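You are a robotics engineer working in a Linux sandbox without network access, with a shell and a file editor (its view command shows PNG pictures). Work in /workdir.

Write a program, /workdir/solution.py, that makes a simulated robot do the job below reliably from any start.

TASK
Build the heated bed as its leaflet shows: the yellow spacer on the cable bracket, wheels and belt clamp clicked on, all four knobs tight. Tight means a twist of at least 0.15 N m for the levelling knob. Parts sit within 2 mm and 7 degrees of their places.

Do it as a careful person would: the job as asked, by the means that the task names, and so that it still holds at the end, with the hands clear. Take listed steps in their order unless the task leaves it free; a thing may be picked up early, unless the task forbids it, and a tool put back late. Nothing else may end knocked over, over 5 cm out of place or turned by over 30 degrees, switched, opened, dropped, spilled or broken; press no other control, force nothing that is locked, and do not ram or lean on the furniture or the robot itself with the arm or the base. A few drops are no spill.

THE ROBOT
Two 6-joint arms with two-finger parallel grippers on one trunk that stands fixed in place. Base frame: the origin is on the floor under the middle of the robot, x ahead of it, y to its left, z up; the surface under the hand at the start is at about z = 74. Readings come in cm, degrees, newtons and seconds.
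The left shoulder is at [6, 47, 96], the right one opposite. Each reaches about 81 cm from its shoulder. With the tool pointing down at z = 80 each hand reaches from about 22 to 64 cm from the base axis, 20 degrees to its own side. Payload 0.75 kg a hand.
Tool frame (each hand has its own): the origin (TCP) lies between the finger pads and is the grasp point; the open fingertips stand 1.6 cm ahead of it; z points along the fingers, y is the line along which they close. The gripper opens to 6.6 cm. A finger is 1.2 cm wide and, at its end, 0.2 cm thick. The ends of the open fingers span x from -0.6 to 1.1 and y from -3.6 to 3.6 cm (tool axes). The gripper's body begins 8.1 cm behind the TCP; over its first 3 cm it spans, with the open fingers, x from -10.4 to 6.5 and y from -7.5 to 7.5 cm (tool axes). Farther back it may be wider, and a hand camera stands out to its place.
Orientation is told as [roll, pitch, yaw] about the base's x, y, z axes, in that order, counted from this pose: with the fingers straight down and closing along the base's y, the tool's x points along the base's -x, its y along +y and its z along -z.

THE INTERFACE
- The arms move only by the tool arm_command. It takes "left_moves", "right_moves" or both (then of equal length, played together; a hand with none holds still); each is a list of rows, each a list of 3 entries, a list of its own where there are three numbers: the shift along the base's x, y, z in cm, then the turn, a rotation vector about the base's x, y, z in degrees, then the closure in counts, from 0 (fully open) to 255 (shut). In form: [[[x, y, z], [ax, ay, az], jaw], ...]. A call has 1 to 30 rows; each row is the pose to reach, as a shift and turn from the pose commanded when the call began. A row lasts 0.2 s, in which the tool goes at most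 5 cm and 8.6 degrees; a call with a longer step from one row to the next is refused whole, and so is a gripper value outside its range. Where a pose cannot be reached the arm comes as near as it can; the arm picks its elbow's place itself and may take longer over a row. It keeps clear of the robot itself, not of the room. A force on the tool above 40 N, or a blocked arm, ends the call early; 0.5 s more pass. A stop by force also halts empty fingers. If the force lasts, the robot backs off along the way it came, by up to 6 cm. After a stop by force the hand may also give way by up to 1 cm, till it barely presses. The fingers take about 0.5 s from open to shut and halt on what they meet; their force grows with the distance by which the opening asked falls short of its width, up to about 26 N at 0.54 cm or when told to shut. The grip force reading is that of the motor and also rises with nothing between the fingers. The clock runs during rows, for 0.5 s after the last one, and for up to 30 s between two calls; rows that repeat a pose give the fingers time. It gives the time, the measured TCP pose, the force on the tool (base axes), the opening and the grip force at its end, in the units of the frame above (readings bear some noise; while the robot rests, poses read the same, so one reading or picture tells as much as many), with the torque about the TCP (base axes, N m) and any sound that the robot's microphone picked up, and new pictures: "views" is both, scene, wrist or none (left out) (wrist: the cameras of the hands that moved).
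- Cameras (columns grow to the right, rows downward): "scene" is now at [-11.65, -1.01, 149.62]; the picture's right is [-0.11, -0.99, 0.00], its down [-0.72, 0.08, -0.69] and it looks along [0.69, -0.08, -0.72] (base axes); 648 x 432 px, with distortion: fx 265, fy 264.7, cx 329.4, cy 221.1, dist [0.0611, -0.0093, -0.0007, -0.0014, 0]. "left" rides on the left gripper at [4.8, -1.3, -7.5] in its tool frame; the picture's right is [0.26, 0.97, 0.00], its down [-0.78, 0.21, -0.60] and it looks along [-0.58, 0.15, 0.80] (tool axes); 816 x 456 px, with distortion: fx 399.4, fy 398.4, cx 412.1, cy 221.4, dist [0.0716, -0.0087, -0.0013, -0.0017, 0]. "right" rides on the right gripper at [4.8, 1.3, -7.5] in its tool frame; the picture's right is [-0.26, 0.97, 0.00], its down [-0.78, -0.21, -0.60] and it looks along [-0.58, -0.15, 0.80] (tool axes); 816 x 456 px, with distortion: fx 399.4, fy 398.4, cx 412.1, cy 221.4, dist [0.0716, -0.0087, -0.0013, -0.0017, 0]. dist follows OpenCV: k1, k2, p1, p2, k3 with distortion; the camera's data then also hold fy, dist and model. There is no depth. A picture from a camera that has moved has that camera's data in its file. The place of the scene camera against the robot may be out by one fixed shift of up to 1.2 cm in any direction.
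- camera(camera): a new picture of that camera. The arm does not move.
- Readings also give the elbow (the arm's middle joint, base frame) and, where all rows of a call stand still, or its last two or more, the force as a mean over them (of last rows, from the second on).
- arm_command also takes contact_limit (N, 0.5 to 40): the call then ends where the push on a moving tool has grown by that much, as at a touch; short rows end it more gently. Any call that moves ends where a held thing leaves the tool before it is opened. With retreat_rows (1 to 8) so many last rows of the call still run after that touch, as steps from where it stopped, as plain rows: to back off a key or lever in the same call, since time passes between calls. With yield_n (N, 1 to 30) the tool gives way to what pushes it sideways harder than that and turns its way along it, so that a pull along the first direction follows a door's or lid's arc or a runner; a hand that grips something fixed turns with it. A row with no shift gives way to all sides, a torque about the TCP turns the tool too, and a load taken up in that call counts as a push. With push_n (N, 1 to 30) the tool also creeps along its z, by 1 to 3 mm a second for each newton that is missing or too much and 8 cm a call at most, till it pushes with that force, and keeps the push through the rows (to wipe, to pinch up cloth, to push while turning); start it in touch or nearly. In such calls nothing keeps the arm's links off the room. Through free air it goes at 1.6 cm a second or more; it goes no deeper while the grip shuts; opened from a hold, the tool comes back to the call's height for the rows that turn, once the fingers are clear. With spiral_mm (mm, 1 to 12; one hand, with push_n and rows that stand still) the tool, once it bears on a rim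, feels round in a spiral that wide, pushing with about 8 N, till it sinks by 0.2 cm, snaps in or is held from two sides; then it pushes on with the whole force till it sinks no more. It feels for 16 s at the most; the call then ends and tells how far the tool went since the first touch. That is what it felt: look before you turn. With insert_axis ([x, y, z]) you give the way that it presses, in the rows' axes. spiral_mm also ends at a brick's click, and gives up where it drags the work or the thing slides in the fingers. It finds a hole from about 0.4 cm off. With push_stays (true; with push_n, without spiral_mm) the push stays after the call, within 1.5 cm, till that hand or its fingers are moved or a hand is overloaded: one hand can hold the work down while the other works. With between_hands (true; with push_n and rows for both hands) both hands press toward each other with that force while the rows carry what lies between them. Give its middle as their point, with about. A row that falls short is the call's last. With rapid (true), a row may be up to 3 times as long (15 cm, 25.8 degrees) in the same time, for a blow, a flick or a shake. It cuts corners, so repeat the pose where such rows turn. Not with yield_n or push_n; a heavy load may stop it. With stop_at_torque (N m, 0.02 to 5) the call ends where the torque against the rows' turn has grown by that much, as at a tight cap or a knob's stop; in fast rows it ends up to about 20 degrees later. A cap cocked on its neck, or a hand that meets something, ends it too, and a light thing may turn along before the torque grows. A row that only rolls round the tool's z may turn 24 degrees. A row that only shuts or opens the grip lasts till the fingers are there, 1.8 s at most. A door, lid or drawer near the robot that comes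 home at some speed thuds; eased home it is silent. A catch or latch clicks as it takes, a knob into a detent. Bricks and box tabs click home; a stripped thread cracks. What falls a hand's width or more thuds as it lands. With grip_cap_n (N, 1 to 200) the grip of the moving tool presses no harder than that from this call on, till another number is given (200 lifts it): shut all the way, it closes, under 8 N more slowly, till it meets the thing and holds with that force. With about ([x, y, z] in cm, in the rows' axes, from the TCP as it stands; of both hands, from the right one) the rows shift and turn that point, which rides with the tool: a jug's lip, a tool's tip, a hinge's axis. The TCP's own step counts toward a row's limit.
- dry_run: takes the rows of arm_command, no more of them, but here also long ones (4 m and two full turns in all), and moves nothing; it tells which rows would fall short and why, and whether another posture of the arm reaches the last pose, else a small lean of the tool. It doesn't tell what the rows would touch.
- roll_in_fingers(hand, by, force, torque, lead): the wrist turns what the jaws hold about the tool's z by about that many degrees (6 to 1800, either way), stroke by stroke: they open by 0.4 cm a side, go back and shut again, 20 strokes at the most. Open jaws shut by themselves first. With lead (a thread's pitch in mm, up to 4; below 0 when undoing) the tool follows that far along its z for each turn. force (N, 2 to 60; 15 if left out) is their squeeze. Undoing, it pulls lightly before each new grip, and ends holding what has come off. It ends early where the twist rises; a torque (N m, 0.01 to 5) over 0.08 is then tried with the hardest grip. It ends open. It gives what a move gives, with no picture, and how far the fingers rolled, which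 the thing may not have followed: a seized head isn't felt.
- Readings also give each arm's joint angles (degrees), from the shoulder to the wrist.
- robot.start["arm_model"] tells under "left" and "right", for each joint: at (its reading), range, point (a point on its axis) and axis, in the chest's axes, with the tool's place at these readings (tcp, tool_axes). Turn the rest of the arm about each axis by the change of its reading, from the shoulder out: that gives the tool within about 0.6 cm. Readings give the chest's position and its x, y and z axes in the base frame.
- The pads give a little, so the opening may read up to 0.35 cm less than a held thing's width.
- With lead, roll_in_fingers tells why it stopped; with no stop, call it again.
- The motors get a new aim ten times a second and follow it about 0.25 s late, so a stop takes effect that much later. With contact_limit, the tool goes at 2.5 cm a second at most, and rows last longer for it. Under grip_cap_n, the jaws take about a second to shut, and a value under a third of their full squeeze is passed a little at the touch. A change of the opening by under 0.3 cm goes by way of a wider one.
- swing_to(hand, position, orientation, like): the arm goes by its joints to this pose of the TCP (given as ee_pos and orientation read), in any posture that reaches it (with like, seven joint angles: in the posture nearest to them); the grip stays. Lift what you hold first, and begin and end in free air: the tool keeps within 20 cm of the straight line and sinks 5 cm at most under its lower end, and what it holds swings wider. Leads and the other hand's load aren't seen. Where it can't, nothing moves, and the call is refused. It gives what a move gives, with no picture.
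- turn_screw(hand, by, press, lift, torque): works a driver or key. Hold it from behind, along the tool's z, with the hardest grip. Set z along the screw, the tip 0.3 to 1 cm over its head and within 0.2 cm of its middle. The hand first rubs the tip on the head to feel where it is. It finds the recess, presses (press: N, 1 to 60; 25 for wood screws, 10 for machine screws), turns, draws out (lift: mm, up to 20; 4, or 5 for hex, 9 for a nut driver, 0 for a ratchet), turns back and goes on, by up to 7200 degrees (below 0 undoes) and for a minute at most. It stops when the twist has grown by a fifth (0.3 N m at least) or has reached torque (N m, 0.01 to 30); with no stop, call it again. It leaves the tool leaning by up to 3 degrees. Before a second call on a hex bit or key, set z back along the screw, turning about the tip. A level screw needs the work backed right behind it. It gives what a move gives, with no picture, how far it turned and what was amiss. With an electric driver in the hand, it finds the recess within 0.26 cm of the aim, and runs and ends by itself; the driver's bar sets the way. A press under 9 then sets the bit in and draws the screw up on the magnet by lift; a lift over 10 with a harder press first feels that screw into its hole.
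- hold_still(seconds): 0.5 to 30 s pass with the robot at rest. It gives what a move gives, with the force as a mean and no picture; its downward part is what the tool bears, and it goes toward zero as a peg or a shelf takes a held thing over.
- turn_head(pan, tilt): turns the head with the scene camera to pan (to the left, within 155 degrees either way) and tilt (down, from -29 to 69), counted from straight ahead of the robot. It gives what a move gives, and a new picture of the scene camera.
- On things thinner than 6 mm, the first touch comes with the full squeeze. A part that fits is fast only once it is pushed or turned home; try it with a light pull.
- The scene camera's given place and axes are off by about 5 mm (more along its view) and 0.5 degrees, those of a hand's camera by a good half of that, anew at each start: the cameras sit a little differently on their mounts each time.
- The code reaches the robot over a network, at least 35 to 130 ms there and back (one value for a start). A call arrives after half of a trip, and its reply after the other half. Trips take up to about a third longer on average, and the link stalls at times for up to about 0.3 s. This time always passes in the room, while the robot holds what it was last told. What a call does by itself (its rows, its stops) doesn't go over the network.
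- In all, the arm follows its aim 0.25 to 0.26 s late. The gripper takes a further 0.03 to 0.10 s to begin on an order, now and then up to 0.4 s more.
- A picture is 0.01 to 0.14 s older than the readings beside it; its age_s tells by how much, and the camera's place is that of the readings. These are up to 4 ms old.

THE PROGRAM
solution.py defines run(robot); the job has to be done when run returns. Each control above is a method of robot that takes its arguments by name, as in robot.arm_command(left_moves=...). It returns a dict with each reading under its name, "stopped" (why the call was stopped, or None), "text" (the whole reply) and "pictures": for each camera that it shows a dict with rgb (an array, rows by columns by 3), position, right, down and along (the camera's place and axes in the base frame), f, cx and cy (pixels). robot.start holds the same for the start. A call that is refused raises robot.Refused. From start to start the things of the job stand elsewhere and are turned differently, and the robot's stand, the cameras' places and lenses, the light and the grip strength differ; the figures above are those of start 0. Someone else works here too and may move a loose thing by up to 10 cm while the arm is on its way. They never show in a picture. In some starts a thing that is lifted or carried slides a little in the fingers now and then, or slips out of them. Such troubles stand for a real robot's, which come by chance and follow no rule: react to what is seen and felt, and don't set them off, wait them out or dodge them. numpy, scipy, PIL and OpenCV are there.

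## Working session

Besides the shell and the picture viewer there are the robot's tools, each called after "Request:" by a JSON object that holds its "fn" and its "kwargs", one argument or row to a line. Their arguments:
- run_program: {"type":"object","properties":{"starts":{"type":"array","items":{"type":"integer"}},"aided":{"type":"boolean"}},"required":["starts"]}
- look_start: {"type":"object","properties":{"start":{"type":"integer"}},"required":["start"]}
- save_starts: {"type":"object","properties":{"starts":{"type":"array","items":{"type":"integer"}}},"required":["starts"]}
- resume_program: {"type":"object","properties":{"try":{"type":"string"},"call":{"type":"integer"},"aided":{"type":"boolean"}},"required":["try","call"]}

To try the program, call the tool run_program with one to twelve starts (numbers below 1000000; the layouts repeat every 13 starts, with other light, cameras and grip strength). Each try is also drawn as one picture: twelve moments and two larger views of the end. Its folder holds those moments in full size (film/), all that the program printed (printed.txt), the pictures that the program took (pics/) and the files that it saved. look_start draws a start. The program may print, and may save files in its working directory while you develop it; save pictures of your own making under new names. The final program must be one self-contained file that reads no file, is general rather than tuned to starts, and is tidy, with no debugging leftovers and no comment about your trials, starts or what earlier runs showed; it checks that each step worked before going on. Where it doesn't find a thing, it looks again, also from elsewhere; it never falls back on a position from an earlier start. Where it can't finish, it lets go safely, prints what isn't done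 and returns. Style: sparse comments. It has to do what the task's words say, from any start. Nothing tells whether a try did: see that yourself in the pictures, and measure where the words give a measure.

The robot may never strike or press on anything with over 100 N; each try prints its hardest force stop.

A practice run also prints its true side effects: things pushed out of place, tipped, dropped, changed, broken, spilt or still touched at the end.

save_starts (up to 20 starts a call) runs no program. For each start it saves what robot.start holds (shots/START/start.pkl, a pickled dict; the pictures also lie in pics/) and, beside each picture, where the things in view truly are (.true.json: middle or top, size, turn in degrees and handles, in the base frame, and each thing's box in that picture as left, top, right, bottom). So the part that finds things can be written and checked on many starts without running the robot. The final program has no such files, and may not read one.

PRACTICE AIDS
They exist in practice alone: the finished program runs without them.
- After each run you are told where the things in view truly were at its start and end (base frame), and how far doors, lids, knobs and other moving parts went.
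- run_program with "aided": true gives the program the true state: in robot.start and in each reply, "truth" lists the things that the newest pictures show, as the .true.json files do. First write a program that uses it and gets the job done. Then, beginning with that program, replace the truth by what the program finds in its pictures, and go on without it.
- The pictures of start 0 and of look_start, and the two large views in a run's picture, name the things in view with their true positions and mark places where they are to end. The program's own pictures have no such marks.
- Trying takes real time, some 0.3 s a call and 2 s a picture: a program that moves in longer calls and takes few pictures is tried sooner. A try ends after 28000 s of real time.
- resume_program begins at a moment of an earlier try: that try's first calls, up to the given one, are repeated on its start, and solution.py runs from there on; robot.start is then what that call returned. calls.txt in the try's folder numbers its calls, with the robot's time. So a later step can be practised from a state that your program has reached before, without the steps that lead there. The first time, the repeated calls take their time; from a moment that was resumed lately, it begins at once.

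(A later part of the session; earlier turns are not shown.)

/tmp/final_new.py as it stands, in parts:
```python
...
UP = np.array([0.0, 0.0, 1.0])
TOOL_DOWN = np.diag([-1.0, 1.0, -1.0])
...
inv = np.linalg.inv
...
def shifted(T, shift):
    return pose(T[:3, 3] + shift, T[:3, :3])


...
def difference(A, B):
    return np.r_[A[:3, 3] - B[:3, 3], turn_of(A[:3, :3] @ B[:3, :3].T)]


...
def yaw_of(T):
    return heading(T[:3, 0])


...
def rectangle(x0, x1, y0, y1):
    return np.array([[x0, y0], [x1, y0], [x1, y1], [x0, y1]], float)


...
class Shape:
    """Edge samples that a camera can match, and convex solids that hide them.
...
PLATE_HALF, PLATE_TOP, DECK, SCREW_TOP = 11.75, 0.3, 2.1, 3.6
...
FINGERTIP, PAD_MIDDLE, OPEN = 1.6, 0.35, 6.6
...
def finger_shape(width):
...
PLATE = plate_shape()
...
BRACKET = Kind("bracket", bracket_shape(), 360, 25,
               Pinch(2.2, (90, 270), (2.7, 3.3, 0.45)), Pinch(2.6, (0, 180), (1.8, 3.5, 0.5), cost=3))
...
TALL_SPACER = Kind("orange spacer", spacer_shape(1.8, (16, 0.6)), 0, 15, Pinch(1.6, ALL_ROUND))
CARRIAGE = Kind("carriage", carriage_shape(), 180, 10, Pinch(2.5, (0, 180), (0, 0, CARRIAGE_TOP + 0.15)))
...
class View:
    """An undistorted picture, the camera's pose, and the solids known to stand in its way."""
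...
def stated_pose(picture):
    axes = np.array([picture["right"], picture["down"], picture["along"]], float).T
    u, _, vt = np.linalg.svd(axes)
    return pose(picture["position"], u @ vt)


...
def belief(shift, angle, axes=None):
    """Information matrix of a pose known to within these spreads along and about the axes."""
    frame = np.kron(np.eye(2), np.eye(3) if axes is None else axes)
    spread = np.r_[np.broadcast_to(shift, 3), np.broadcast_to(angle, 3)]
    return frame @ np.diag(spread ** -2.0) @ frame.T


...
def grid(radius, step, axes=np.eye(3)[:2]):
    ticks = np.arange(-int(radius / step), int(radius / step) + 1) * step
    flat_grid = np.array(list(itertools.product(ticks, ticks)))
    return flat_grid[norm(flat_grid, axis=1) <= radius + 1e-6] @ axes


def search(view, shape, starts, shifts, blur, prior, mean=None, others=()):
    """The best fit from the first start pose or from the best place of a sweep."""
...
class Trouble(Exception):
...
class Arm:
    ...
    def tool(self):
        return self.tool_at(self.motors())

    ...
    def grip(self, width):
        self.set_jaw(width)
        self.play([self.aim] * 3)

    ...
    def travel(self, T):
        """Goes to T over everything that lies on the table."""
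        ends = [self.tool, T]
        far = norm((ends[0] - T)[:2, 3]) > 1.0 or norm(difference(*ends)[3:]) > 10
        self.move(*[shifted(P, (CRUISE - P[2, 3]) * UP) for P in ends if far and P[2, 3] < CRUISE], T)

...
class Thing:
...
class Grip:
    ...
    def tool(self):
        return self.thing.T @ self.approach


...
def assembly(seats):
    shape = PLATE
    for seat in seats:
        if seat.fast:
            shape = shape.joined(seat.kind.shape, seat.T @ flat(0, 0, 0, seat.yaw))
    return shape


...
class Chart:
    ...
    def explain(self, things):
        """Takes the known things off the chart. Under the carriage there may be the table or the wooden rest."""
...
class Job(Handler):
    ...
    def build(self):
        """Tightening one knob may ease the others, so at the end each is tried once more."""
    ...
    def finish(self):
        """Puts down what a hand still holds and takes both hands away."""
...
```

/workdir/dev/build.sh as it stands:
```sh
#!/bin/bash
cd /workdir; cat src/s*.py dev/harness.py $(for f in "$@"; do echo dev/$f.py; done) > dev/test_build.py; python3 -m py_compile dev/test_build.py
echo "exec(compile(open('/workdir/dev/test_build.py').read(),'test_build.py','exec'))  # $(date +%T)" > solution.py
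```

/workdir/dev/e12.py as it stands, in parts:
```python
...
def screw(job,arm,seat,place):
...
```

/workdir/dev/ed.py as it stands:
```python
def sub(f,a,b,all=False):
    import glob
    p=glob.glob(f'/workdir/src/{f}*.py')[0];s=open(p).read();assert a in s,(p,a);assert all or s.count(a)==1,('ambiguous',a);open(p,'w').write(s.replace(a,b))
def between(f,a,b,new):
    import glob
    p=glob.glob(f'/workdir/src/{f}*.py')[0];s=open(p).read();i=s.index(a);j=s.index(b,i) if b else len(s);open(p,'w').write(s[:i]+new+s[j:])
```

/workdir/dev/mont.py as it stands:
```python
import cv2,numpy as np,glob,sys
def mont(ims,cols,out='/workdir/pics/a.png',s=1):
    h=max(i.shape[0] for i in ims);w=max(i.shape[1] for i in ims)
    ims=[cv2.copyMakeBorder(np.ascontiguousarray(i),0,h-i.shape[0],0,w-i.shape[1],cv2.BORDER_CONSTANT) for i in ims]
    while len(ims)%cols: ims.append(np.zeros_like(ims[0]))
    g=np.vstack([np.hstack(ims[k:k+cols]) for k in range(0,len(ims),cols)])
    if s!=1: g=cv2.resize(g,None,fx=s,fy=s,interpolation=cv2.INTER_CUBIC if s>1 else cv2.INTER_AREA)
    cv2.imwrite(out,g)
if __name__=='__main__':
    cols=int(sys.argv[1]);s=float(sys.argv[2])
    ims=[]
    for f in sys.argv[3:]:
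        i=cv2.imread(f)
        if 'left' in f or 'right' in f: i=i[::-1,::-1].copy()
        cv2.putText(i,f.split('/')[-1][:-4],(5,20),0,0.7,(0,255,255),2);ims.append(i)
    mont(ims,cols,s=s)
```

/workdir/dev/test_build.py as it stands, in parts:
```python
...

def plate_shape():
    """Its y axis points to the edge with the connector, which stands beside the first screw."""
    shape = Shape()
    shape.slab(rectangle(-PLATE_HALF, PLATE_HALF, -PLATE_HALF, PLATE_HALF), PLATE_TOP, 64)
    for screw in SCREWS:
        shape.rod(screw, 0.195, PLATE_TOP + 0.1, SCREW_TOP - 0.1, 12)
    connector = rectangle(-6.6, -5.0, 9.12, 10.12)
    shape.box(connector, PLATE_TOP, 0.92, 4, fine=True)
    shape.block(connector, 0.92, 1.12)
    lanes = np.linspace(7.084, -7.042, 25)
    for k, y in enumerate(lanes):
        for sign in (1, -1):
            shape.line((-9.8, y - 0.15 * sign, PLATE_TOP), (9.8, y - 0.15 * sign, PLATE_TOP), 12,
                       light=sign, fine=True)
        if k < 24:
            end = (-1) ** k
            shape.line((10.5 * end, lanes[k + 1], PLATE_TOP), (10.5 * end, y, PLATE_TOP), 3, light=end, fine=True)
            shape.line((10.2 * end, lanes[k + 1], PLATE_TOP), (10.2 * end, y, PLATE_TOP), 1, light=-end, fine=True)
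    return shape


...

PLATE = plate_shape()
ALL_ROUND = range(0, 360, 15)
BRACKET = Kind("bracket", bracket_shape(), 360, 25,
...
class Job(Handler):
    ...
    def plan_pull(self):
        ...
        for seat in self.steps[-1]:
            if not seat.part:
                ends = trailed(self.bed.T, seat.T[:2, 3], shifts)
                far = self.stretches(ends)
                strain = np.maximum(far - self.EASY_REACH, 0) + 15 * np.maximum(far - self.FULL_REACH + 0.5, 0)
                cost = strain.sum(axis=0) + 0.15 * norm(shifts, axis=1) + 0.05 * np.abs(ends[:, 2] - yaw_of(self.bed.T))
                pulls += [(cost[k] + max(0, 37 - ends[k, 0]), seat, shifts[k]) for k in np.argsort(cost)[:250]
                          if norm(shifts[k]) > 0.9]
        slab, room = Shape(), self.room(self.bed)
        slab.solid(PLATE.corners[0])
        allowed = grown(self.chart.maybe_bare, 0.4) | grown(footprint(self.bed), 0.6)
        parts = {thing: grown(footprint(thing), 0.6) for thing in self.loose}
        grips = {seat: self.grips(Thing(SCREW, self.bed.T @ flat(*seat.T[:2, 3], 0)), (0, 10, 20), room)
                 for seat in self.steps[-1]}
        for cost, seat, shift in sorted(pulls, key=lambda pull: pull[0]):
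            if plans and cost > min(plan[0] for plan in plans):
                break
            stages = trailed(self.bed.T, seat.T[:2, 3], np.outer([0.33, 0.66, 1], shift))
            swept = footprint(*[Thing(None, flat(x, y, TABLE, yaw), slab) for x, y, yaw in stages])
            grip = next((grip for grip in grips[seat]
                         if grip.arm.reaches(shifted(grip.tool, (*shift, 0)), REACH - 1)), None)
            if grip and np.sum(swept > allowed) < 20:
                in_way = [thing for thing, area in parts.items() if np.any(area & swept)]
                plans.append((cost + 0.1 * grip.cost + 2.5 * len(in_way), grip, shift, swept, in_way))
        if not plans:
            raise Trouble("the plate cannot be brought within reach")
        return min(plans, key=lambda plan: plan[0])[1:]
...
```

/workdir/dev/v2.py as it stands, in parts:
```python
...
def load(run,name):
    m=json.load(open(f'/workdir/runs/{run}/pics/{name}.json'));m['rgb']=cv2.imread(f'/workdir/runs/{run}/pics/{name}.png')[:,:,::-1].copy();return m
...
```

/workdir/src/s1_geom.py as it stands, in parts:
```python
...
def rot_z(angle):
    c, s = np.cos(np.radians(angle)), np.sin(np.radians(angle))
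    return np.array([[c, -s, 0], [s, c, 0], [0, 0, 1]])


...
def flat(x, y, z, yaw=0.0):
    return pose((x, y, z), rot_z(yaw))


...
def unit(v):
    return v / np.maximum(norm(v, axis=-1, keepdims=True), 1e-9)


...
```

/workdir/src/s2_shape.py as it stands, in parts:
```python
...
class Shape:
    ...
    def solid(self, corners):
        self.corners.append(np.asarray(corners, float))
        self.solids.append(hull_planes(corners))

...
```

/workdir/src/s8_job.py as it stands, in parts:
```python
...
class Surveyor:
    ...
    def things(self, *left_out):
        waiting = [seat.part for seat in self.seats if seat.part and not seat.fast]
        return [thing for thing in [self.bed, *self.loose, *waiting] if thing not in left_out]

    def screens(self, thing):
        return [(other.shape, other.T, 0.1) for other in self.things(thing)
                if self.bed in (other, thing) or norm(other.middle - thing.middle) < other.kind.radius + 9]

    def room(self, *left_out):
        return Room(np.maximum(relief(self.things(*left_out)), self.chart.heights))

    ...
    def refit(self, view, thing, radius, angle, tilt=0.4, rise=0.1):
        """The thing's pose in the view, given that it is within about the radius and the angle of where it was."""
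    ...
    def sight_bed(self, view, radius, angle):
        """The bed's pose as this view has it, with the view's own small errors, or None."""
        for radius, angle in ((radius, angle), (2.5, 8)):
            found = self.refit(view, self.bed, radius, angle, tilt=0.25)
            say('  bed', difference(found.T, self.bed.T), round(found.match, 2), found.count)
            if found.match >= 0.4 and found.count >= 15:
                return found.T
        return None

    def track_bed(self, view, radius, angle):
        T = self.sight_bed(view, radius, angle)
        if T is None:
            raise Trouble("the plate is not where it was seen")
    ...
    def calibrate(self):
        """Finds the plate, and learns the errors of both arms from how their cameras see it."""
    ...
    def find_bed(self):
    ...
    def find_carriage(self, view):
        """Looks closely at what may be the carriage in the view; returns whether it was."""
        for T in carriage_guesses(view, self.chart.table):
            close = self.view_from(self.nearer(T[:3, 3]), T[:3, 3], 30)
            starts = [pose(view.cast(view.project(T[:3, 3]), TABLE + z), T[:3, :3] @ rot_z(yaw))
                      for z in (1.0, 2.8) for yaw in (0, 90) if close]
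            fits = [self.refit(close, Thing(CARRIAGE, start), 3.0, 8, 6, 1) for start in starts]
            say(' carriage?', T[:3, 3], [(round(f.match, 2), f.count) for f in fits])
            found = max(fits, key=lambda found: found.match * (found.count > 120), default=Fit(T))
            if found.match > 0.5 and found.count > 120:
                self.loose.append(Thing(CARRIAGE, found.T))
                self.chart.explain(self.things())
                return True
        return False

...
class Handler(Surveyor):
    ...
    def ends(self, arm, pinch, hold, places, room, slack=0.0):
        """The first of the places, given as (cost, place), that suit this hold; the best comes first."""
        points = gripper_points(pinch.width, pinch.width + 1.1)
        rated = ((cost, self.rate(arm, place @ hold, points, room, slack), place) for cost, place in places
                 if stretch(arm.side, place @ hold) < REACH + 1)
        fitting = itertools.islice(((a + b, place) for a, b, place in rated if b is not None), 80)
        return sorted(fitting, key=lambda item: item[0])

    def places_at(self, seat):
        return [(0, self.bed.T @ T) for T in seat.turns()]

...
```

```bash
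cd /workdir/dev; ls ../runs/035_start92/pics/*.png | head -24 | xargs -n1 basename | tr '\n' ' '; cat > v11.py <<'E'
from dv import *
D='/workdir/runs/035_start92/pics/'
def pic(n): return dict(json.load(open(D+n+'.json')),rgb=cv2.imread(D+n+'.png')[:,:,::-1].copy())
names=sorted(os.path.basename(f)[:-4] for f in glob.glob(D+'*.png'))
class R: start=pickle.load(open('/workdir/shots/92/start.pkl','rb'))
job=Job(R())
def wrist(n):
    arm=job.arms[n.endswith('right')];p=pic(n);T=stated_pose(p)@inv(arm.stated_mount)
    job.link.reply={**job.link.reply,arm.name+'_ee_pos':T[:3,3],arm.name+'_orientation':Rotation.from_matrix(T[:3,:3]@TOOL_DOWN).as_euler('xyz',degrees=True),arm.name+'_width':6.6}
    return View(p,arm.tool@arm.mount,[(finger_shape(6.6),arm.tool,arm.doubt)])
Q=[n for n in names if not n.startswith('000')]
job.overview=lambda:View(pic(Q.pop(0)),job.head)
job.view_from=lambda arm,*a,**k:wrist(Q.pop(0)) if Q[0].endswith(arm.name) else None
def say(*a): print(*a)
job.calibrate()
for s in job.seats[:5]: s.fast=True
job.bed.shape=assembly(job.seats);B=job.bed.T.copy()
if __name__=='__main__':
  for k in (288,298):
    Q[:]=[n for n in names if int(n[:3])>=k];job.bed.T=B.copy()
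    job.loose=[Thing(CARRIAGE,shifted(B,7.1*UP))]
    try: job.find_bed();print('found',job.bed.T[:3,3],yaw_of(job.bed.T))
    except Trouble as e: print(e,job.bed.T[:3,3],yaw_of(job.bed.T))
    v=wrist(f'{k+2}_right');job.loose=[]
    slab=Shape();slab.slab(rectangle(-PLATE_HALF, PLATE_HALF, -PLATE_HALF, PLATE_HALF), PLATE_TOP, 64)
    f=job.refit(v,Thing(None,job.bed.T,slab),1.5,4,tilt=.25) if 0 else search(v,slab,[job.bed.T],grid(1.5,.075),2,belief([1.5,1.5,.1],[.25,.25,4]));print('slab',f.match,f.count,difference(f.T,job.bed.T))
    job.view_from=lambda arm,*a,**k_:v
    job.chart.explain(job.things());print(job.find_carriage(job.chart.view),[(t.T[:3,3],yaw_of(t.T)) for t in job.loose]);print(job.sight_bed(v,1.5,4) is not None)
    job.view_from=lambda arm,*a,**k:wrist(Q.pop(0)) if Q[0].endswith(arm.name) else None
E
python3 v11.py 2>&1 | grep -v "^ calib " | cut -c1-200
```

```text
000_left.png 000_right.png 000_scene.png 004_scene.png 007_left.png 009_left.png 012_left.png 014_left.png 017_left.png 021_left.png 024_left.png 028_right.png 031_right.png 033_right.png 036_right.png 038_right.png 042_right.png 045_right.png 049_scene.png 051_left.png 054_left.png 057_left.png 059_left.png 062_left.png found [40.014 -0.598 74.   ] -91.33642094887819
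slab 0.8122001481165072 147 [-0.005  0.008  0.021  0.118  0.136  0.035]
True [(array([39.731, -0.106, 77.637]), 87.31075869558234)]
True
found [40.033 -0.594 74.   ] -91.32739496234485
slab 0.8078818993983224 145 [-0.006  0.007  0.017  0.12   0.136  0.038]
True [(array([39.749, -0.101, 77.633]), 87.30390531257945)]
True
```

```bash
cd /workdir/dev; grep -n "CRUISE =\|CRUISE," ../src/s1_geom.py; cat > /tmp/e.py <<'E'
from ed import *
sub('s3','''def plate_shape():
    """Its y axis points to the edge with the connector, which stands beside the first screw."""
    shape = Shape()
    shape.slab(rectangle(-PLATE_HALF, PLATE_HALF, -PLATE_HALF, PLATE_HALF), PLATE_TOP, 64)
''','''def slab_shape():
    shape = Shape()
    shape.slab(rectangle(-PLATE_HALF, PLATE_HALF, -PLATE_HALF, PLATE_HALF), PLATE_TOP, 64)
    return shape


def plate_shape():
    """Its y axis points to the edge with the connector, which stands beside the first screw."""
    shape = slab_shape()
''')
sub('s3',"PLATE = plate_shape()\n","SLAB, PLATE = slab_shape(), plate_shape()\n")
sub('s8','''        """The bed's pose as this view has it, with the view's own small errors, or None."""
''','''        """The bed's pose as this view has it, with the view's own small errors, or None.

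        Where something hides the plate's face, its outline has to do.
        """
''')
sub('s8','''                return found.T
        return None
''','''                return found.T
        prior = belief([1.5, 1.5, 0.1], [0.25, 0.25, 4])
        found = search(view, SLAB, [self.bed.T], grid(1.5, 0.1), 2.0, prior, None, self.screens(self.bed))
        say('  OUTLINE', difference(found.T, self.bed.T), round(found.match, 2), found.count)
        return found.T if found.match >= 0.55 and found.count >= 70 else None
''')
sub('s9','''        slab, room = Shape(), self.room(self.bed)
        slab.solid(PLATE.corners[0])
''','''        room = self.room(self.bed)
''')
sub('s9',"yaw), slab) for","yaw), SLAB) for")
sub('s8',"for z in (1.0, 2.8) for yaw","for z in (1.0, 2.8) for yaw")
E
PYTHONPATH=. python3 /tmp/e.py; grep -n "def slab" -A12 ../src/s2_shape.py; sed -i 's/job.loose=\[Thing(CARRIAGE,shifted(B,7.1\*UP))\]/job.loose=[Thing(CARRIAGE,flat(41.4,27.9,75.4,77))]/; s/^def say.*/import dv;dv.say=print/' v11.py; python3 v11.py 2>&1 | grep -v "^ calib\|guess" | cut -c1-200
cat > x3.py <<'E'
class Done(BaseException): pass
def main(robot):
    rng=np.random.default_rng(int(abs(robot.start['left_ee_pos'][0])*100+robot.start['left_joint angles'][0]*10)%100000)
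    todo=[CARRIAGE]+[[],[BRACKET],[TALL_SPACER]][rng.integers(3)]
    class Test(Job):
        def mate(s,arm,seat):
            if seat.kind in todo:
                todo.remove(seat.kind)
                place=s.ends(arm,arm.pinch,inv(arm.held),s.places_at(seat),s.room(arm.load),0.5)[0][1]
                back=unit((arm.tool[:3,3]-place[:3,3])*[1,1,0]);d=rng.choice([0.6,2,4,7,11]) if seat.kind is CARRIAGE else rng.choice([0.5,1.2,2])
                T=shifted(place,(seat.entry+3.5)*UP+rot_z(rng.uniform(-30,30))@back*d)@flat(0,0,0,rng.uniform(-2,2)*d)@inv(arm.held)
                arm.travel(T);say('DROP',seat.name,d,'t',s.link.reply['t']);arm.grip(OPEN)
                raise Trouble('dropped on purpose')
            return Job.mate(s,arm,seat)
        def fasten(s,seat):
            Job.fasten(s,seat)
            if seat.kind is CARRIAGE: say('DONE');raise Done
        def take_stock(s):
            if s.setbacks>3: say('GIVE UP');raise Done
            Job.take_stock(s)
    job=Test(robot)
    try: job.build()
    except Done: pass
    job.finish()
E
./build.sh x3
```

```text
99:TABLE, CRUISE = 74.0, 83.0
81:    def slab(self, corners, top, count):
82-        """A dark slab, of whose sides only the outline shows: the top edge, or the foot where the side is seen."""
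83-        edges = Shape()
84-        edges.loop(corners, top, count, light=-1)
85-        self.block(corners, 0, top)
86-        self.rim = edges.samples
87-
88-    def joined(self, other, T):
89-        """This shape with another one that stands upright on it at T."""
90-        both = Shape()
91-        both.samples, both.rim = np.vstack([self.samples, carried(T, other.samples)]), self.rim
92-        both.rods = self.rods + [(*apply(T, (x, y, 0))[:2], radius, z0 + T[2, 3], z1 + T[2, 3], count, fine)
93-                                 for x, y, radius, z0, z1, count, fine in other.rods]
  bed [-0.081  0.053  0.02   0.14   0.128  0.132] 0.36 982
  bed [-0.081  0.053  0.02   0.141  0.128  0.132] 0.36 982
  OUTLINE [-0.086  0.06   0.02   0.118  0.134  0.167] 0.81 147
found [40.009 -0.59  74.   ] -91.30368382427356
slab 0.8122134030275504 147 [-0.    -0.     0.021  0.119  0.135  0.001]
 carriage? [41.2 -0.8 75. ] [(0.18, 348), (0.79, 345), (0.32, 346), (0.79, 345)]
True [(array([39.731, -0.106, 77.637]), 87.31075869558234)]
  bed [ 0.003 -0.007  0.018  0.15   0.126 -0.03 ] 0.65 508
True
  bed [-0.062  0.057  0.015  0.142  0.116  0.143] 0.36 980
  bed [-0.062  0.057  0.015  0.142  0.116  0.142] 0.36 980
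  OUTLINE [-0.067  0.064  0.017  0.117  0.131  0.178] 0.81 145
found [40.027 -0.586 74.   ] -91.29232609280534
slab 0.8077912490261165 145 [ 0.    -0.     0.016  0.119  0.128  0.002]
 carriage? [41.2 -0.8 75. ] [(0.17, 322), (0.8, 344), (0.32, 344), (0.8, 344)]
True [(array([39.749, -0.101, 77.633]), 87.30390531257945)]
  bed [ 0.004 -0.007  0.013  0.149  0.118 -0.032] 0.65 506
True
```

```bash
cd /workdir; head -c 600 solution.py; echo; ls dev dev/old src; cat dev/x3.py; cat dev/build.sh
```

```text
exec(compile(open('/workdir/dev/test_build.py').read(),'test_build.py','exec'))  # 16:23:47

dev:
__pycache__
an1.py
an10.py
an11.py
an12.py
an13.py
an14.py
an2.py
an3.py
an4.py
an5.py
an6.py
an7.py
an8.py
an9.py
base0.py
build.sh
calib.pkl
calib_store.py
calls.py
carr0.pkl
dv.py
e1.py
e10.py
e11.py
e12.py
e13.py
e14.py
e2.py
e3.py
e4.py
e5.py
e6.py
e7.py
e8.py
e9.py
ed.py
edit1.py
edit2.py
edit3.py
final.py
fing.py
geo.py
h2.py
harness.py
lands.py
lay.py
loads.py
low.py
mk.sh
mock.py
mock2.py
mock3.py
models.py
mont.py
old
pk.py
pk2.py
plate0.pkl
plate1.pkl
rect0.py
replay.py
show.py
show2.py
st.py
t1.py
t10.py
t11.py
t12.py
t13.py
t14.py
t15.py
t16.py
t17.py
t18.py
t19.py
t2.py
t20.py
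t21.py
t22.py
t23.py
t24.py
t25.py
t26.py
t27.py
t28.py
t3.py
t4.py
t5.py
t6.py
t7.py
t8.py
t9.py
test_build.py
tw.py
tw2.py
u1.py
u2.py
u3.py
u4.py
u5.py
u6.py
u7.py
u8.py
u9.py
v1.py
v10.py
v11.py
v2.py
v3.py
v4.py
v5.py
v6.py
v7.py
v8.py
v9.py
w.py
x1.py
x2.py
x3.py
yaw.py

dev/old:
final_032.py
final_035.py
src_0130
src_026
src_027
src_031
src_032
src_035
src_0430

src:
s1_geom.py
s2_shape.py
s3_parts.py
s4_vision.py
s5_arm.py
s6_calib.py
s7_world.py
s8_job.py
s9_job.py
class Done(BaseException): pass
def main(robot):
    rng=np.random.default_rng(int(abs(robot.start['left_ee_pos'][0])*100+robot.start['left_joint angles'][0]*10)%100000)
    todo=[CARRIAGE]+[[],[BRACKET],[TALL_SPACER]][rng.integers(3)]
    class Test(Job):
        def mate(s,arm,seat):
            if seat.kind in todo:
                todo.remove(seat.kind)
                place=s.ends(arm,arm.pinch,inv(arm.held),s.places_at(seat),s.room(arm.load),0.5)[0][1]
                back=unit((arm.tool[:3,3]-place[:3,3])*[1,1,0]);d=rng.choice([0.6,2,4,7,11]) if seat.kind is CARRIAGE else rng.choice([0.5,1.2,2])
                T=shifted(place,(seat.entry+3.5)*UP+rot_z(rng.uniform(-30,30))@back*d)@flat(0,0,0,rng.uniform(-2,2)*d)@inv(arm.held)
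                arm.travel(T);say('DROP',seat.name,d,'t',s.link.reply['t']);arm.grip(OPEN)
                raise Trouble('dropped on purpose')
            return Job.mate(s,arm,seat)
        def fasten(s,seat):
            Job.fasten(s,seat)
            if seat.kind is CARRIAGE: say('DONE');raise Done
        def take_stock(s):
            if s.setbacks>3: say('GIVE UP');raise Done
            Job.take_stock(s)
    job=Test(robot)
    try: job.build()
    except Done: pass
    job.finish()
#!/bin/bash
cd /workdir; cat src/s*.py dev/harness.py $(for f in "$@"; do echo dev/$f.py; done) > dev/test_build.py; python3 -m py_compile dev/test_build.py
echo "exec(compile(open('/workdir/dev/test_build.py').read(),'test_build.py','exec'))  # $(date +%T)" > solution.py
```

Request:
{"fn": "run_program", "kwargs": {
  "starts": [92,26,28,33,35,39]
}}

```text
start 92: the program ran to its end; ended at 520 s after 265 calls; force stops 0; side effects: none; picture: runs/037_start92/film.png
truly, at the start (base frame, cm): heated bed plate middle [39.9, -0.9, 75.8], turned -92.0 degrees; cable bracket middle [59.4, 18.6, 74.7], turned -22.0 degrees; short bed spacer middle [62.6, -17.3, 74.7], turned -178.0 degrees; tall bed spacer middle [60.8, -12.6, 74.9], turned 35.0 degrees; tall bed spacer middle [49.2, -20.9, 74.9], turned -75.0 degrees; tall bed spacer middle [49.9, -28.2, 74.9], turned 167.0 degrees; bed carriage middle [41.4, 27.9, 76.4], turned 77.0 degrees; rail wheel middle [23.7, -4.6, 74.5], turned -8.0 degrees; rail wheel middle [41.2, -29.0, 74.5], turned 65.0 degrees; rail wheel middle [63.5, -23.9, 74.5], turned -21.0 degrees; rail wheel middle [45.6, -34.4, 74.5], turned 99.0 degrees; belt clamp middle [37.6, -22.2, 74.7], turned -159.0 degrees; levelling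 knob middle [23.8, -19.3, 74.7], turned -105.0 degrees; levelling knob middle [25.8, -28.9, 74.7], turned -66.0 degrees; levelling knob middle [34.4, -34.0, 74.7], turned -98.0 degrees; levelling knob middle [57.0, -25.6, 74.7], turned -58.0 degrees
truly, at the end (base frame, cm): heated bed plate middle [39.9, -0.9, 75.8], turned -92.0 degrees; cable bracket middle [51.0, 10.0, 75.0], turned 60.0 degrees; short bed spacer middle [62.6, -17.3, 74.7], turned -178.0 degrees; tall bed spacer middle [60.8, -12.6, 74.9], turned 35.0 degrees; tall bed spacer middle [49.2, -20.9, 74.9], turned -75.0 degrees; tall bed spacer middle [49.9, -28.2, 74.9], turned 167.0 degrees; bed carriage middle [41.4, 27.9, 76.4], turned 77.0 degrees; rail wheel middle [23.7, -4.6, 74.5], turned -8.0 degrees; rail wheel middle [41.2, -29.0, 74.5], turned 65.0 degrees; rail wheel middle [63.5, -23.9, 74.5], turned -21.0 degrees; rail wheel middle [45.6, -34.4, 74.5], turned 99.0 degrees; belt clamp middle [37.6, -22.2, 74.7], turned -159.0 degrees; levelling knob middle [23.8, -19.3, 74.7], turned -105.0 degrees; levelling knob middle [25.8, -28.9, 74.7], turned -66.0 degrees; levelling knob middle [34.4, -34.0, 74.7], turned -98.0 degrees; levelling knob middle [57.0, -25.6, 74.7], turned -58.0 degrees
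Trouble: dropped on purpose
Trouble: the bracket is not where it was seen
Trouble: the carriage may lie on a part, and there is no room for it
Trouble: the carriage may lie on a part, and there is no room for it

start 26: the program ran to its end; ended at 543 s after 268 calls; force stops 0; side effects: none; picture: runs/037_start26/film.png
truly, at the start (base frame, cm): heated bed plate middle [36.0, 4.5, 75.8], turned -91.0 degrees; cable bracket middle [53.1, 14.9, 74.7], turned -87.0 degrees; short bed spacer middle [57.4, 9.3, 74.7], turned -109.0 degrees; tall bed spacer middle [60.5, -21.2, 74.9], turned -31.0 degrees; tall bed spacer middle [52.4, 4.3, 74.9], turned 23.0 degrees; tall bed spacer middle [47.6, -18.6, 74.9], turned -135.0 degrees; bed carriage middle [44.9, 32.7, 76.2], turned -95.0 degrees; rail wheel middle [43.4, -12.3, 74.5], turned -124.0 degrees; rail wheel middle [34.3, -12.8, 74.5], turned 86.0 degrees; rail wheel middle [49.9, -24.6, 74.5], turned -108.0 degrees; rail wheel middle [43.2, -26.3, 74.5], turned -156.0 degrees; belt clamp middle [54.5, -28.5, 74.7], turned -38.0 degrees; levelling knob middle [26.0, -23.7, 74.7], turned -173.0 degrees; levelling knob middle [24.5, -33.2, 74.7], turned 155.0 degrees; levelling knob middle [60.3, -7.2, 74.7], turned 77.0 degrees; levelling knob middle [37.8, -37.1, 74.7], turned -100.0 degrees
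truly, at the end (base frame, cm): heated bed plate middle [35.8, 4.6, 75.8], turned -90.0 degrees; cable bracket middle [46.2, 11.5, 75.0], turned -91.0 degrees; bed carriage middle [35.7, 4.6, 77.1], turned 90.0 degrees; rail wheel middle [43.4, -12.3, 74.5], turned -124.0 degrees; rail wheel middle [34.3, -12.8, 74.5], turned 86.0 degrees; rail wheel middle [49.9, -24.6, 74.5], turned -108.0 degrees; rail wheel middle [43.2, -26.3, 74.5], turned -156.0 degrees; belt clamp middle [54.5, -28.5, 74.7], turned -38.0 degrees; levelling knob middle [26.0, -23.7, 74.7], turned -173.0 degrees; levelling knob middle [24.5, -33.2, 74.7], turned 155.0 degrees; levelling knob middle [60.3, -7.2, 74.7], turned 77.0 degrees; levelling knob middle [37.8, -37.1, 74.7], turned -100.0 degrees; green lead middle [32.4, 49.0, 74.3]; white lead middle [32.4, 60.5, 74.3]; green plug middle [43.3, 51.4, 74.5], turned -90.0 degrees; green plug middle [43.3, 46.6, 74.5], turned -90.0 degrees
Trouble: dropped on purpose
Trouble: the orange spacer is not where it was seen
Trouble: the left arm stopped: stopped in row 2 (left hand): the held thing left the tool; the commanded pose is now the measured one

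start 28: the program ran to its end; ended at 538 s after 266 calls; force stops 0; side effects: none; picture: runs/037_start28/film.png
truly, at the start (base frame, cm): heated bed plate middle [42.4, 3.1, 75.8], turned -97.0 degrees; cable bracket middle [60.1, 13.2, 74.7], turned -170.0 degrees; short bed spacer middle [35.5, -25.7, 74.7], turned 27.0 degrees; tall bed spacer middle [61.5, -21.0, 74.9], turned 123.0 degrees; tall bed spacer middle [48.7, -15.7, 74.9], turned -102.0 degrees; tall bed spacer middle [62.2, -15.5, 74.9], turned 62.0 degrees; bed carriage middle [45.9, 28.8, 75.0], turned -178.0 degrees; rail wheel middle [57.0, -19.4, 74.5], turned 29.0 degrees; rail wheel middle [25.2, -22.7, 74.5], turned 127.0 degrees; rail wheel middle [60.1, -9.7, 74.5], turned 78.0 degrees; rail wheel middle [49.6, -32.3, 74.5], turned -29.0 degrees; belt clamp middle [59.6, 4.4, 74.7], turned -49.0 degrees; levelling knob middle [36.6, -32.6, 74.7], turned 60.0 degrees; levelling knob middle [41.0, -17.1, 74.7], turned 95.0 degrees; levelling knob middle [48.9, -23.0, 74.7], turned 60.0 degrees; levelling knob middle [71.0, -23.2, 74.7], turned 169.0 degrees
truly, at the end (base frame, cm): heated bed plate middle [38.0, -0.3, 75.8], turned -97.0 degrees; cable bracket middle [49.1, 5.4, 75.0], turned -97.0 degrees; bed carriage middle [37.9, -0.3, 77.1], turned 83.0 degrees; rail wheel middle [57.0, -19.4, 74.5], turned 29.0 degrees; rail wheel middle [25.2, -22.7, 74.5], turned 127.0 degrees; rail wheel middle [60.1, -9.7, 74.5], turned 78.0 degrees; rail wheel middle [49.6, -32.3, 74.5], turned -29.0 degrees; belt clamp middle [59.6, 4.4, 74.7], turned -49.0 degrees; levelling knob middle [36.6, -32.6, 74.7], turned 60.0 degrees; levelling knob middle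 [41.0, -17.1, 74.7], turned 95.0 degrees; levelling knob middle [48.9, -23.0, 74.7], turned 60.0 degrees; levelling knob middle [71.0, -23.2, 74.7], turned 169.0 degrees; green lead middle [37.4, 49.0, 74.3]; white lead middle [37.4, 60.5, 74.3]; new hotend middle [15.8, -68.2, 76.4], turned -180.0 degrees; hotend rest middle [13.0, -67.5, 75.2], turned 180.0 degrees
Trouble: the left arm stopped: stopped in row 23 (left hand): the held thing left the tool; the commanded pose is now the measured one

start 33: the program ran to its end; ended at 857 s after 444 calls; force stops 0; side effects: none; picture: runs/037_start33/film.png
truly, at the start (base frame, cm): heated bed plate middle [44.0, -9.0, 75.8], turned -90.0 degrees; cable bracket middle [62.4, 6.7, 74.7], turned -19.0 degrees; short bed spacer middle [63.2, -20.9, 74.7], turned -103.0 degrees; tall bed spacer middle [64.5, -30.3, 74.9], turned 61.0 degrees; tall bed spacer middle [49.2, -40.1, 74.9], turned 157.0 degrees; tall bed spacer middle [60.4, -3.8, 74.9], turned 147.0 degrees; bed carriage middle [55.1, 19.3, 76.5], turned 26.0 degrees; rail wheel middle [66.3, -14.3, 74.5], turned 71.0 degrees; rail wheel middle [65.1, -39.4, 74.5], turned 164.0 degrees; rail wheel middle [49.6, -24.5, 74.5], turned 103.0 degrees; rail wheel middle [42.2, -35.9, 74.5], turned -150.0 degrees; belt clamp middle [56.1, -37.0, 74.7], turned 145.0 degrees; levelling knob middle [27.7, -25.2, 74.7], turned 98.0 degrees; levelling knob middle [38.4, -27.1, 74.7], turned -76.0 degrees; levelling knob middle [55.7, -28.3, 74.7], turned -159.0 degrees; levelling knob middle [33.0, -40.7, 74.7], turned 58.0 degrees
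truly, at the end (base frame, cm): heated bed plate middle [37.0, -2.0, 75.8], turned -90.0 degrees; cable bracket middle [47.4, 5.1, 75.0], turned -89.0 degrees; short bed spacer middle [45.5, 6.5, 75.3], turned -65.0 degrees; bed carriage middle [37.0, -2.0, 77.1], turned 90.0 degrees; rail wheel middle [66.3, -14.3, 74.5], turned 71.0 degrees; rail wheel middle [65.1, -39.4, 74.5], turned 164.0 degrees; rail wheel middle [49.6, -24.5, 74.5], turned 103.0 degrees; rail wheel middle [42.2, -35.9, 74.5], turned -150.0 degrees; belt clamp middle [56.1, -37.0, 74.7], turned 145.0 degrees; levelling knob middle [27.7, -25.2, 74.7], turned 98.0 degrees; levelling knob middle [38.4, -27.1, 74.7], turned -76.0 degrees; levelling knob middle [55.7, -28.3, 74.7], turned -159.0 degrees; levelling knob middle [33.0, -40.7, 74.7], turned 58.0 degrees; white lead middle [37.4, 50.5, 74.3]; green lead middle [37.4, 39.0, 74.3]; white plug middle [48.3, 52.9, 74.5], turned -90.0 degrees
Trouble: dropped on purpose
Trouble: the orange spacer is not where it was seen
Trouble: dropped on purpose
Trouble: the right arm stopped: stopped in row 8 (right hand): the held thing left the tool; the commanded pose is now the measured one

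start 35: the program ran to its end; ended at 745 s after 488 calls; force stops 0; side effects: none; picture: runs/037_start35/film.png
truly, at the start (base frame, cm): heated bed plate middle [39.0, -4.0, 75.8], turned -90.0 degrees; cable bracket middle [57.9, 15.4, 74.7], turned 124.0 degrees; short bed spacer middle [22.3, -37.9, 74.7], turned 143.0 degrees; tall bed spacer middle [60.4, -20.1, 74.9], turned 19.0 degrees; tall bed spacer middle [36.4, -29.5, 74.9], turned 8.0 degrees; tall bed spacer middle [55.3, -27.2, 74.9], turned 63.0 degrees; bed carriage middle [39.4, 24.1, 76.4], turned 83.0 degrees; rail wheel middle [58.9, -32.1, 74.5], turned -84.0 degrees; rail wheel middle [35.5, -20.5, 74.5], turned -138.0 degrees; rail wheel middle [55.7, -2.8, 74.5], turned 38.0 degrees; rail wheel middle [54.9, -8.3, 74.5], turned 57.0 degrees; belt clamp middle [52.7, -21.1, 74.7], turned -73.0 degrees; levelling knob middle [22.7, -14.8, 74.7], turned -172.0 degrees; levelling knob middle [44.5, -31.2, 74.7], turned -172.0 degrees; levelling knob middle [27.9, -31.4, 74.7], turned -50.0 degrees; levelling knob middle [43.3, -21.5, 74.7], turned 165.0 degrees
truly, at the end (base frame, cm): heated bed plate middle [37.0, -1.2, 75.8], turned -87.0 degrees; cable bracket middle [47.0, 6.3, 75.0], turned -87.0 degrees; bed carriage middle [36.9, -1.2, 77.1], turned 93.0 degrees; rail wheel middle [58.9, -32.1, 74.5], turned -84.0 degrees; rail wheel middle [35.5, -20.5, 74.5], turned -138.0 degrees; rail wheel middle [55.7, -2.8, 74.5], turned 38.0 degrees; rail wheel middle [54.9, -8.3, 74.5], turned 57.0 degrees; belt clamp middle [52.7, -21.1, 74.7], turned -73.0 degrees; levelling knob middle [22.7, -14.8, 74.7], turned -172.0 degrees; levelling knob middle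 [44.5, -31.2, 74.7], turned -172.0 degrees; levelling knob middle [27.9, -31.4, 74.7], turned -50.0 degrees; levelling knob middle [43.3, -21.5, 74.7], turned 165.0 degrees; white lead middle [32.4, 55.5, 74.3]; green lead middle [32.4, 44.0, 74.3]; white plug middle [43.3, 53.1, 74.5], turned -90.0 degrees; green plug middle [43.3, 46.4, 74.5], turned -90.0 degrees
Trouble: dropped on purpose
Trouble: the bracket is not where it was seen
Trouble: the yellow spacer is not where it was seen
Trouble: dropped on purpose

start 39: the program ran to its end; ended at 548 s after 274 calls; force stops 0; side effects: none; picture: runs/037_start39/film.png
truly, at the start (base frame, cm): heated bed plate middle [36.0, 4.5, 75.8], turned -91.0 degrees; cable bracket middle [53.1, 14.9, 74.7], turned -87.0 degrees; short bed spacer middle [57.4, 9.3, 74.7], turned -109.0 degrees; tall bed spacer middle [60.5, -21.3, 74.9], turned -31.0 degrees; tall bed spacer middle [52.4, 4.3, 74.9], turned 23.0 degrees; tall bed spacer middle [47.5, -18.6, 74.9], turned -135.0 degrees; bed carriage middle [44.9, 32.7, 76.2], turned -95.0 degrees; rail wheel middle [43.4, -12.3, 74.5], turned -124.0 degrees; rail wheel middle [34.3, -12.8, 74.5], turned 86.0 degrees; rail wheel middle [49.9, -24.7, 74.5], turned -108.0 degrees; rail wheel middle [43.2, -26.3, 74.5], turned -156.0 degrees; belt clamp middle [54.5, -28.5, 74.7], turned -38.0 degrees; levelling knob middle [26.0, -23.7, 74.7], turned -173.0 degrees; levelling knob middle [24.5, -33.2, 74.7], turned 155.0 degrees; levelling knob middle [60.3, -7.2, 74.7], turned 77.0 degrees; levelling knob middle [37.8, -37.1, 74.7], turned -100.0 degrees
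truly, at the end (base frame, cm): heated bed plate middle [35.9, 4.5, 75.8], turned -90.0 degrees; cable bracket middle [46.3, 11.4, 75.0], turned -90.0 degrees; bed carriage middle [35.8, 4.5, 77.1], turned -90.0 degrees; rail wheel middle [43.4, -12.3, 74.5], turned -124.0 degrees; rail wheel middle [34.3, -12.8, 74.5], turned 86.0 degrees; rail wheel middle [49.9, -24.7, 74.5], turned -108.0 degrees; rail wheel middle [43.2, -26.3, 74.5], turned -156.0 degrees; belt clamp middle [54.5, -28.5, 74.7], turned -38.0 degrees; levelling knob middle [26.0, -23.7, 74.7], turned -173.0 degrees; levelling knob middle [24.5, -33.2, 74.7], turned 155.0 degrees; levelling knob middle [60.3, -7.2, 74.7], turned 77.0 degrees; levelling knob middle [37.8, -37.1, 74.7], turned -100.0 degrees; green lead middle [32.4, 49.0, 74.3]; white lead middle [32.4, 60.5, 74.3]; green plug middle [43.3, 51.4, 74.5], turned -90.0 degrees; green plug middle [43.3, 46.6, 74.5], turned -90.0 degrees
Trouble: dropped on purpose
Trouble: the bracket is not where it was seen
Trouble: dropped on purpose
```

```bash
cd /workdir; for s in 92 26 28 33 35 39; do echo == $s; grep -E "DROP|OUTLINE|MOUNT|STAND|TROUBLE|STOPPED|DONE|GIVE UP|carriage\?" runs/037_start$s/out.txt | cut -c1-200; done
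```

```text
== 92
[39]  carriage? [41.8 28.6 75. ] [(0.81, 429), (0.34, 429), (0.8, 429), (0.23, 422)]
[75] MOUNT the bracket left lean 20 [55.94 26.07 74.7 ] 30 t 161.8
[83] DROP the bracket 1.2 t 183.0
[84] TROUBLE dropped on purpose t 184.6
[97] TROUBLE the bracket is not where it was seen t 212.9
[106]  carriage? [41.8 28.6 75. ] [(0.81, 427), (0.25, 432), (0.81, 427), (0.36, 428)]
[180] TROUBLE the carriage may lie on a part, and there is no room for it t 362.0
[188]  carriage? [41.8 28.6 75. ] [(0.81, 426), (0.24, 432), (0.8, 426), (0.24, 434)]
[262] TROUBLE the carriage may lie on a part, and there is no room for it t 512.3
[262] GIVE UP
== 26
[39]  carriage? [45.4 32.8 75. ] [(0.82, 432), (0.36, 433), (0.82, 432), (0.29, 426)]
[60] MOUNT the bracket left lean 5 [53.69 15.05 74.7 ] 12 t 129.9
[82] MOUNT orange spacer 1 right lean 0 [ 47.94 -18.42  74.9 ] 9 t 169.8
[91] DROP orange spacer 1 2.0 t 193.3
[92] TROUBLE dropped on purpose t 194.9
[106] TROUBLE the orange spacer is not where it was seen t 225.6
[114]  carriage? [45.4 32.8 75. ] [(0.81, 433), (0.37, 433), (0.81, 433), (0.37, 433)]
[130] MOUNT orange spacer 1 right lean -5 [45.68 -5.35 75.2 ] 26 t 274.2
[149] MOUNT the yellow spacer left lean 15 [57.9   9.26 74.75] 37 t 311.0
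[167] MOUNT orange spacer 2 right lean -10 [ 60.94 -21.44  74.9 ] 22 t 345.3
[193] MOUNT orange spacer 3 left lean 15 [52.9   4.31 74.9 ] 25 t 389.8
[212] MOUNT the carriage left lean 0 [45.52 32.59 76.11] 6 t 426.0
[221] STOPPED arm_command stopped in row 2 (left hand): the held thing left the tool; the commanded pose is now the measured one
[221] TROUBLE the left arm stopped: stopped in row 2 (left hand): the held thing left the tool; the commanded pose is now the measured one t 442.1
[229]  carriage? [45.4 32.8 75. ] [(0.81, 431), (0.37, 430), (0.81, 431), (0.37, 430)]
[240] MOUNT the carriage left lean 0 [45.75 32.46 76.08] 7 t 481.6
[264] DONE
== 28
[39]  carriage? [45.4 28.  75. ] [(0.78, 409), (0.3, 407), (0.78, 409), (0.16, 394)]
[70] MOUNT the bracket left lean 25 [60.29 12.82 74.7 ] 49 t 150.4
[121] MOUNT the yellow spacer left lean 0 [31.   -0.66 75.05] 9 t 234.3
[142] MOUNT orange spacer 1 right lean 0 [ 48.9  -16.14  74.9 ] 7 t 276.1
[165] MOUNT orange spacer 3 right lean 10 [ 61.51 -21.26  74.9 ] 20 t 324.4
[187] MOUNT orange spacer 2 right lean -15 [ 62.4  -16.16  74.9 ] 36 t 366.1
[207] MOUNT the carriage left lean 0 [46.23 28.57 74.97] 5 t 406.0
[219] STOPPED arm_command stopped in row 23 (left hand): the held thing left the tool; the commanded pose is now the measured one
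[219] TROUBLE the left arm stopped: stopped in row 23 (left hand): the held thing left the tool; the commanded pose is now the measured one t 436.8
[227]  carriage? [38.8  3.4 75. ] [(0.31, 362), (0.79, 363), (0.22, 341), (0.79, 362)]
[238] MOUNT the carriage left lean 0 [38.93  3.19 76.26] 8 t 483.9
[262] DONE
== 33
[39]  carriage? [55.6 19.6 75. ] [(0.75, 366), (0.22, 365), (0.75, 366), (0.22, 358)]
[104]  carriage? [53.8 20.2 75. ] [(0.32, 419), (0.82, 412), (0.32, 417), (0.82, 412)]
[174] MOUNT the bracket left lean 15 [34.01 16.44 74.7 ] 21 t 316.9
[210] MOUNT the yellow spacer left lean 0 [38.12  4.13 75.05] 7 t 385.4
[233] MOUNT orange spacer 1 right lean 0 [ 49.94 -40.15  74.9 ] 7 t 431.6
[241] DROP orange spacer 1 1.2 t 451.4
[242] TROUBLE dropped on purpose t 453.0
[255] TROUBLE the orange spacer is not where it was seen t 480.6
[264]  carriage? [54.4 20.2 75. ] [(0.25, 406), (0.82, 407), (0.32, 412), (0.82, 407)]
[275] MOUNT orange spacer 1 right lean 0 [ 46.44 -11.5   75.2 ] 17 t 523.5
[295] MOUNT orange spacer 3 right lean 10 [ 64.96 -30.09  74.9 ] 18 t 563.7
[328] MOUNT orange spacer 2 right lean 0 [ 50.83 -18.2   74.9 ] 5 t 625.8
[348] MOUNT the carriage left lean 5 [53.45 20.04 76.85] 7 t 662.2
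[358] DROP the carriage 0.6 t 684.6
[359] TROUBLE dropped on purpose t 686.0
[363]   OUTLINE [ 0.03 -0.03  0.05  0.08  0.05  0.08] 0.77 144
[380]  carriage? [39.4 -1.4 75. ] [(0.79, 344), (0.18, 318), (0.79, 344), (0.31, 336)]
[390] MOUNT the carriage right lean 0 [37.21 -1.42 78.58] 4 t 750.7
[401] STOPPED arm_command stopped in row 8 (right hand): the held thing left the tool; the commanded pose is now the measured one
[401] TROUBLE the right arm stopped: stopped in row 8 (right hand): the held thing left the tool; the commanded pose is now the measured one t 769.4
[409]  carriage? [38.2 -2.6 75. ] [(0.24, 344), (0.8, 352), (0.27, 361), (0.8, 352)]
[419] MOUNT the carriage right lean 0 [36.81 -2.81 78.57] 8 t 803.7
[440] DONE
== 35
[39]  carriage? [39.4 23.8 75. ] [(0.8, 385), (0.23, 405), (0.8, 385), (0.29, 382)]
[105] MOUNT the bracket left lean 10 [53.42 20.99 74.7 ] 20 t 202.1
[111] DROP the bracket 2.0 t 218.3
[112] TROUBLE dropped on purpose t 219.8
[126] TROUBLE the bracket is not where it was seen t 249.7
[135]  carriage? [39.4 23.8 75. ] [(0.79, 387), (0.28, 385), (0.79, 387), (0.29, 383)]
[146] MOUNT the bracket left lean -5 [49.58  8.57 74.7 ] 29 t 292.9
[279] TROUBLE the yellow spacer is not where it was seen t 354.8
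[288]  carriage? [39.4 23.8 75. ] [(0.78, 386), (0.25, 409), (0.78, 386), (0.28, 386)]
[328] MOUNT the yellow spacer left lean 0 [31.34 -0.57 75.05] 9 t 433.2
[346] MOUNT orange spacer 1 right lean 0 [ 36.53 -29.63  74.9 ] 6 t 464.9
[373] MOUNT orange spacer 3 right lean 5 [ 55.46 -27.24  74.9 ] 11 t 519.8
[395] MOUNT orange spacer 2 right lean 10 [ 60.59 -20.2   74.9 ] 17 t 559.9
[416] MOUNT the carriage left lean 0 [39.65 24.05 76.3 ] 6 t 596.7
[425] DROP the carriage 4.0 t 617.2
[426] TROUBLE dropped on purpose t 618.5
[443]  carriage? [36.4  3.4 75. ] [(0.28, 385), (0.8, 385), (0.25, 372), (0.8, 385)]
[454] MOUNT the carriage left lean 0 [36.62  3.22 75.23] 10 t 677.5
[484] DONE
== 39
[39]  carriage? [45.4 32.8 75. ] [(0.8, 432), (0.36, 433), (0.79, 432), (0.36, 433)]
[60] MOUNT the bracket left lean 5 [53.62 15.01 74.7 ] 12 t 126.7
[67] DROP the bracket 1.2 t 141.9
[68] TROUBLE dropped on purpose t 143.4
[82] TROUBLE the bracket is not where it was seen t 172.3
[90]  carriage? [45.4 32.8 75. ] [(0.81, 430), (0.36, 432), (0.81, 430), (0.34, 432)]
[106] MOUNT the bracket left lean 0 [53.42 16.08 74.7 ] 14 t 222.5
[124] MOUNT orange spacer 1 right lean 0 [ 47.77 -18.78  74.9 ] 8 t 250.7
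[145] MOUNT the yellow spacer left lean 15 [57.78  9.05 74.75] 37 t 291.0
[166] MOUNT orange spacer 2 right lean 10 [ 60.74 -21.4   74.9 ] 17 t 333.4
[186] MOUNT orange spacer 3 left lean 15 [52.89  4.21 74.9 ] 26 t 370.7
[209] MOUNT the carriage left lean 0 [45.49 32.59 76.07] 5 t 418.3
[217] DROP the carriage 2.0 t 433.1
[218] TROUBLE dropped on purpose t 434.4
[236]  carriage? [36.4  6.4 75. ] [(0.21, 314), (0.78, 361), (0.21, 318), (0.78, 361)]
[247] MOUNT the carriage left lean 0 [35.92  6.21 77.79] 11 t 499.3
[270] DONE
```

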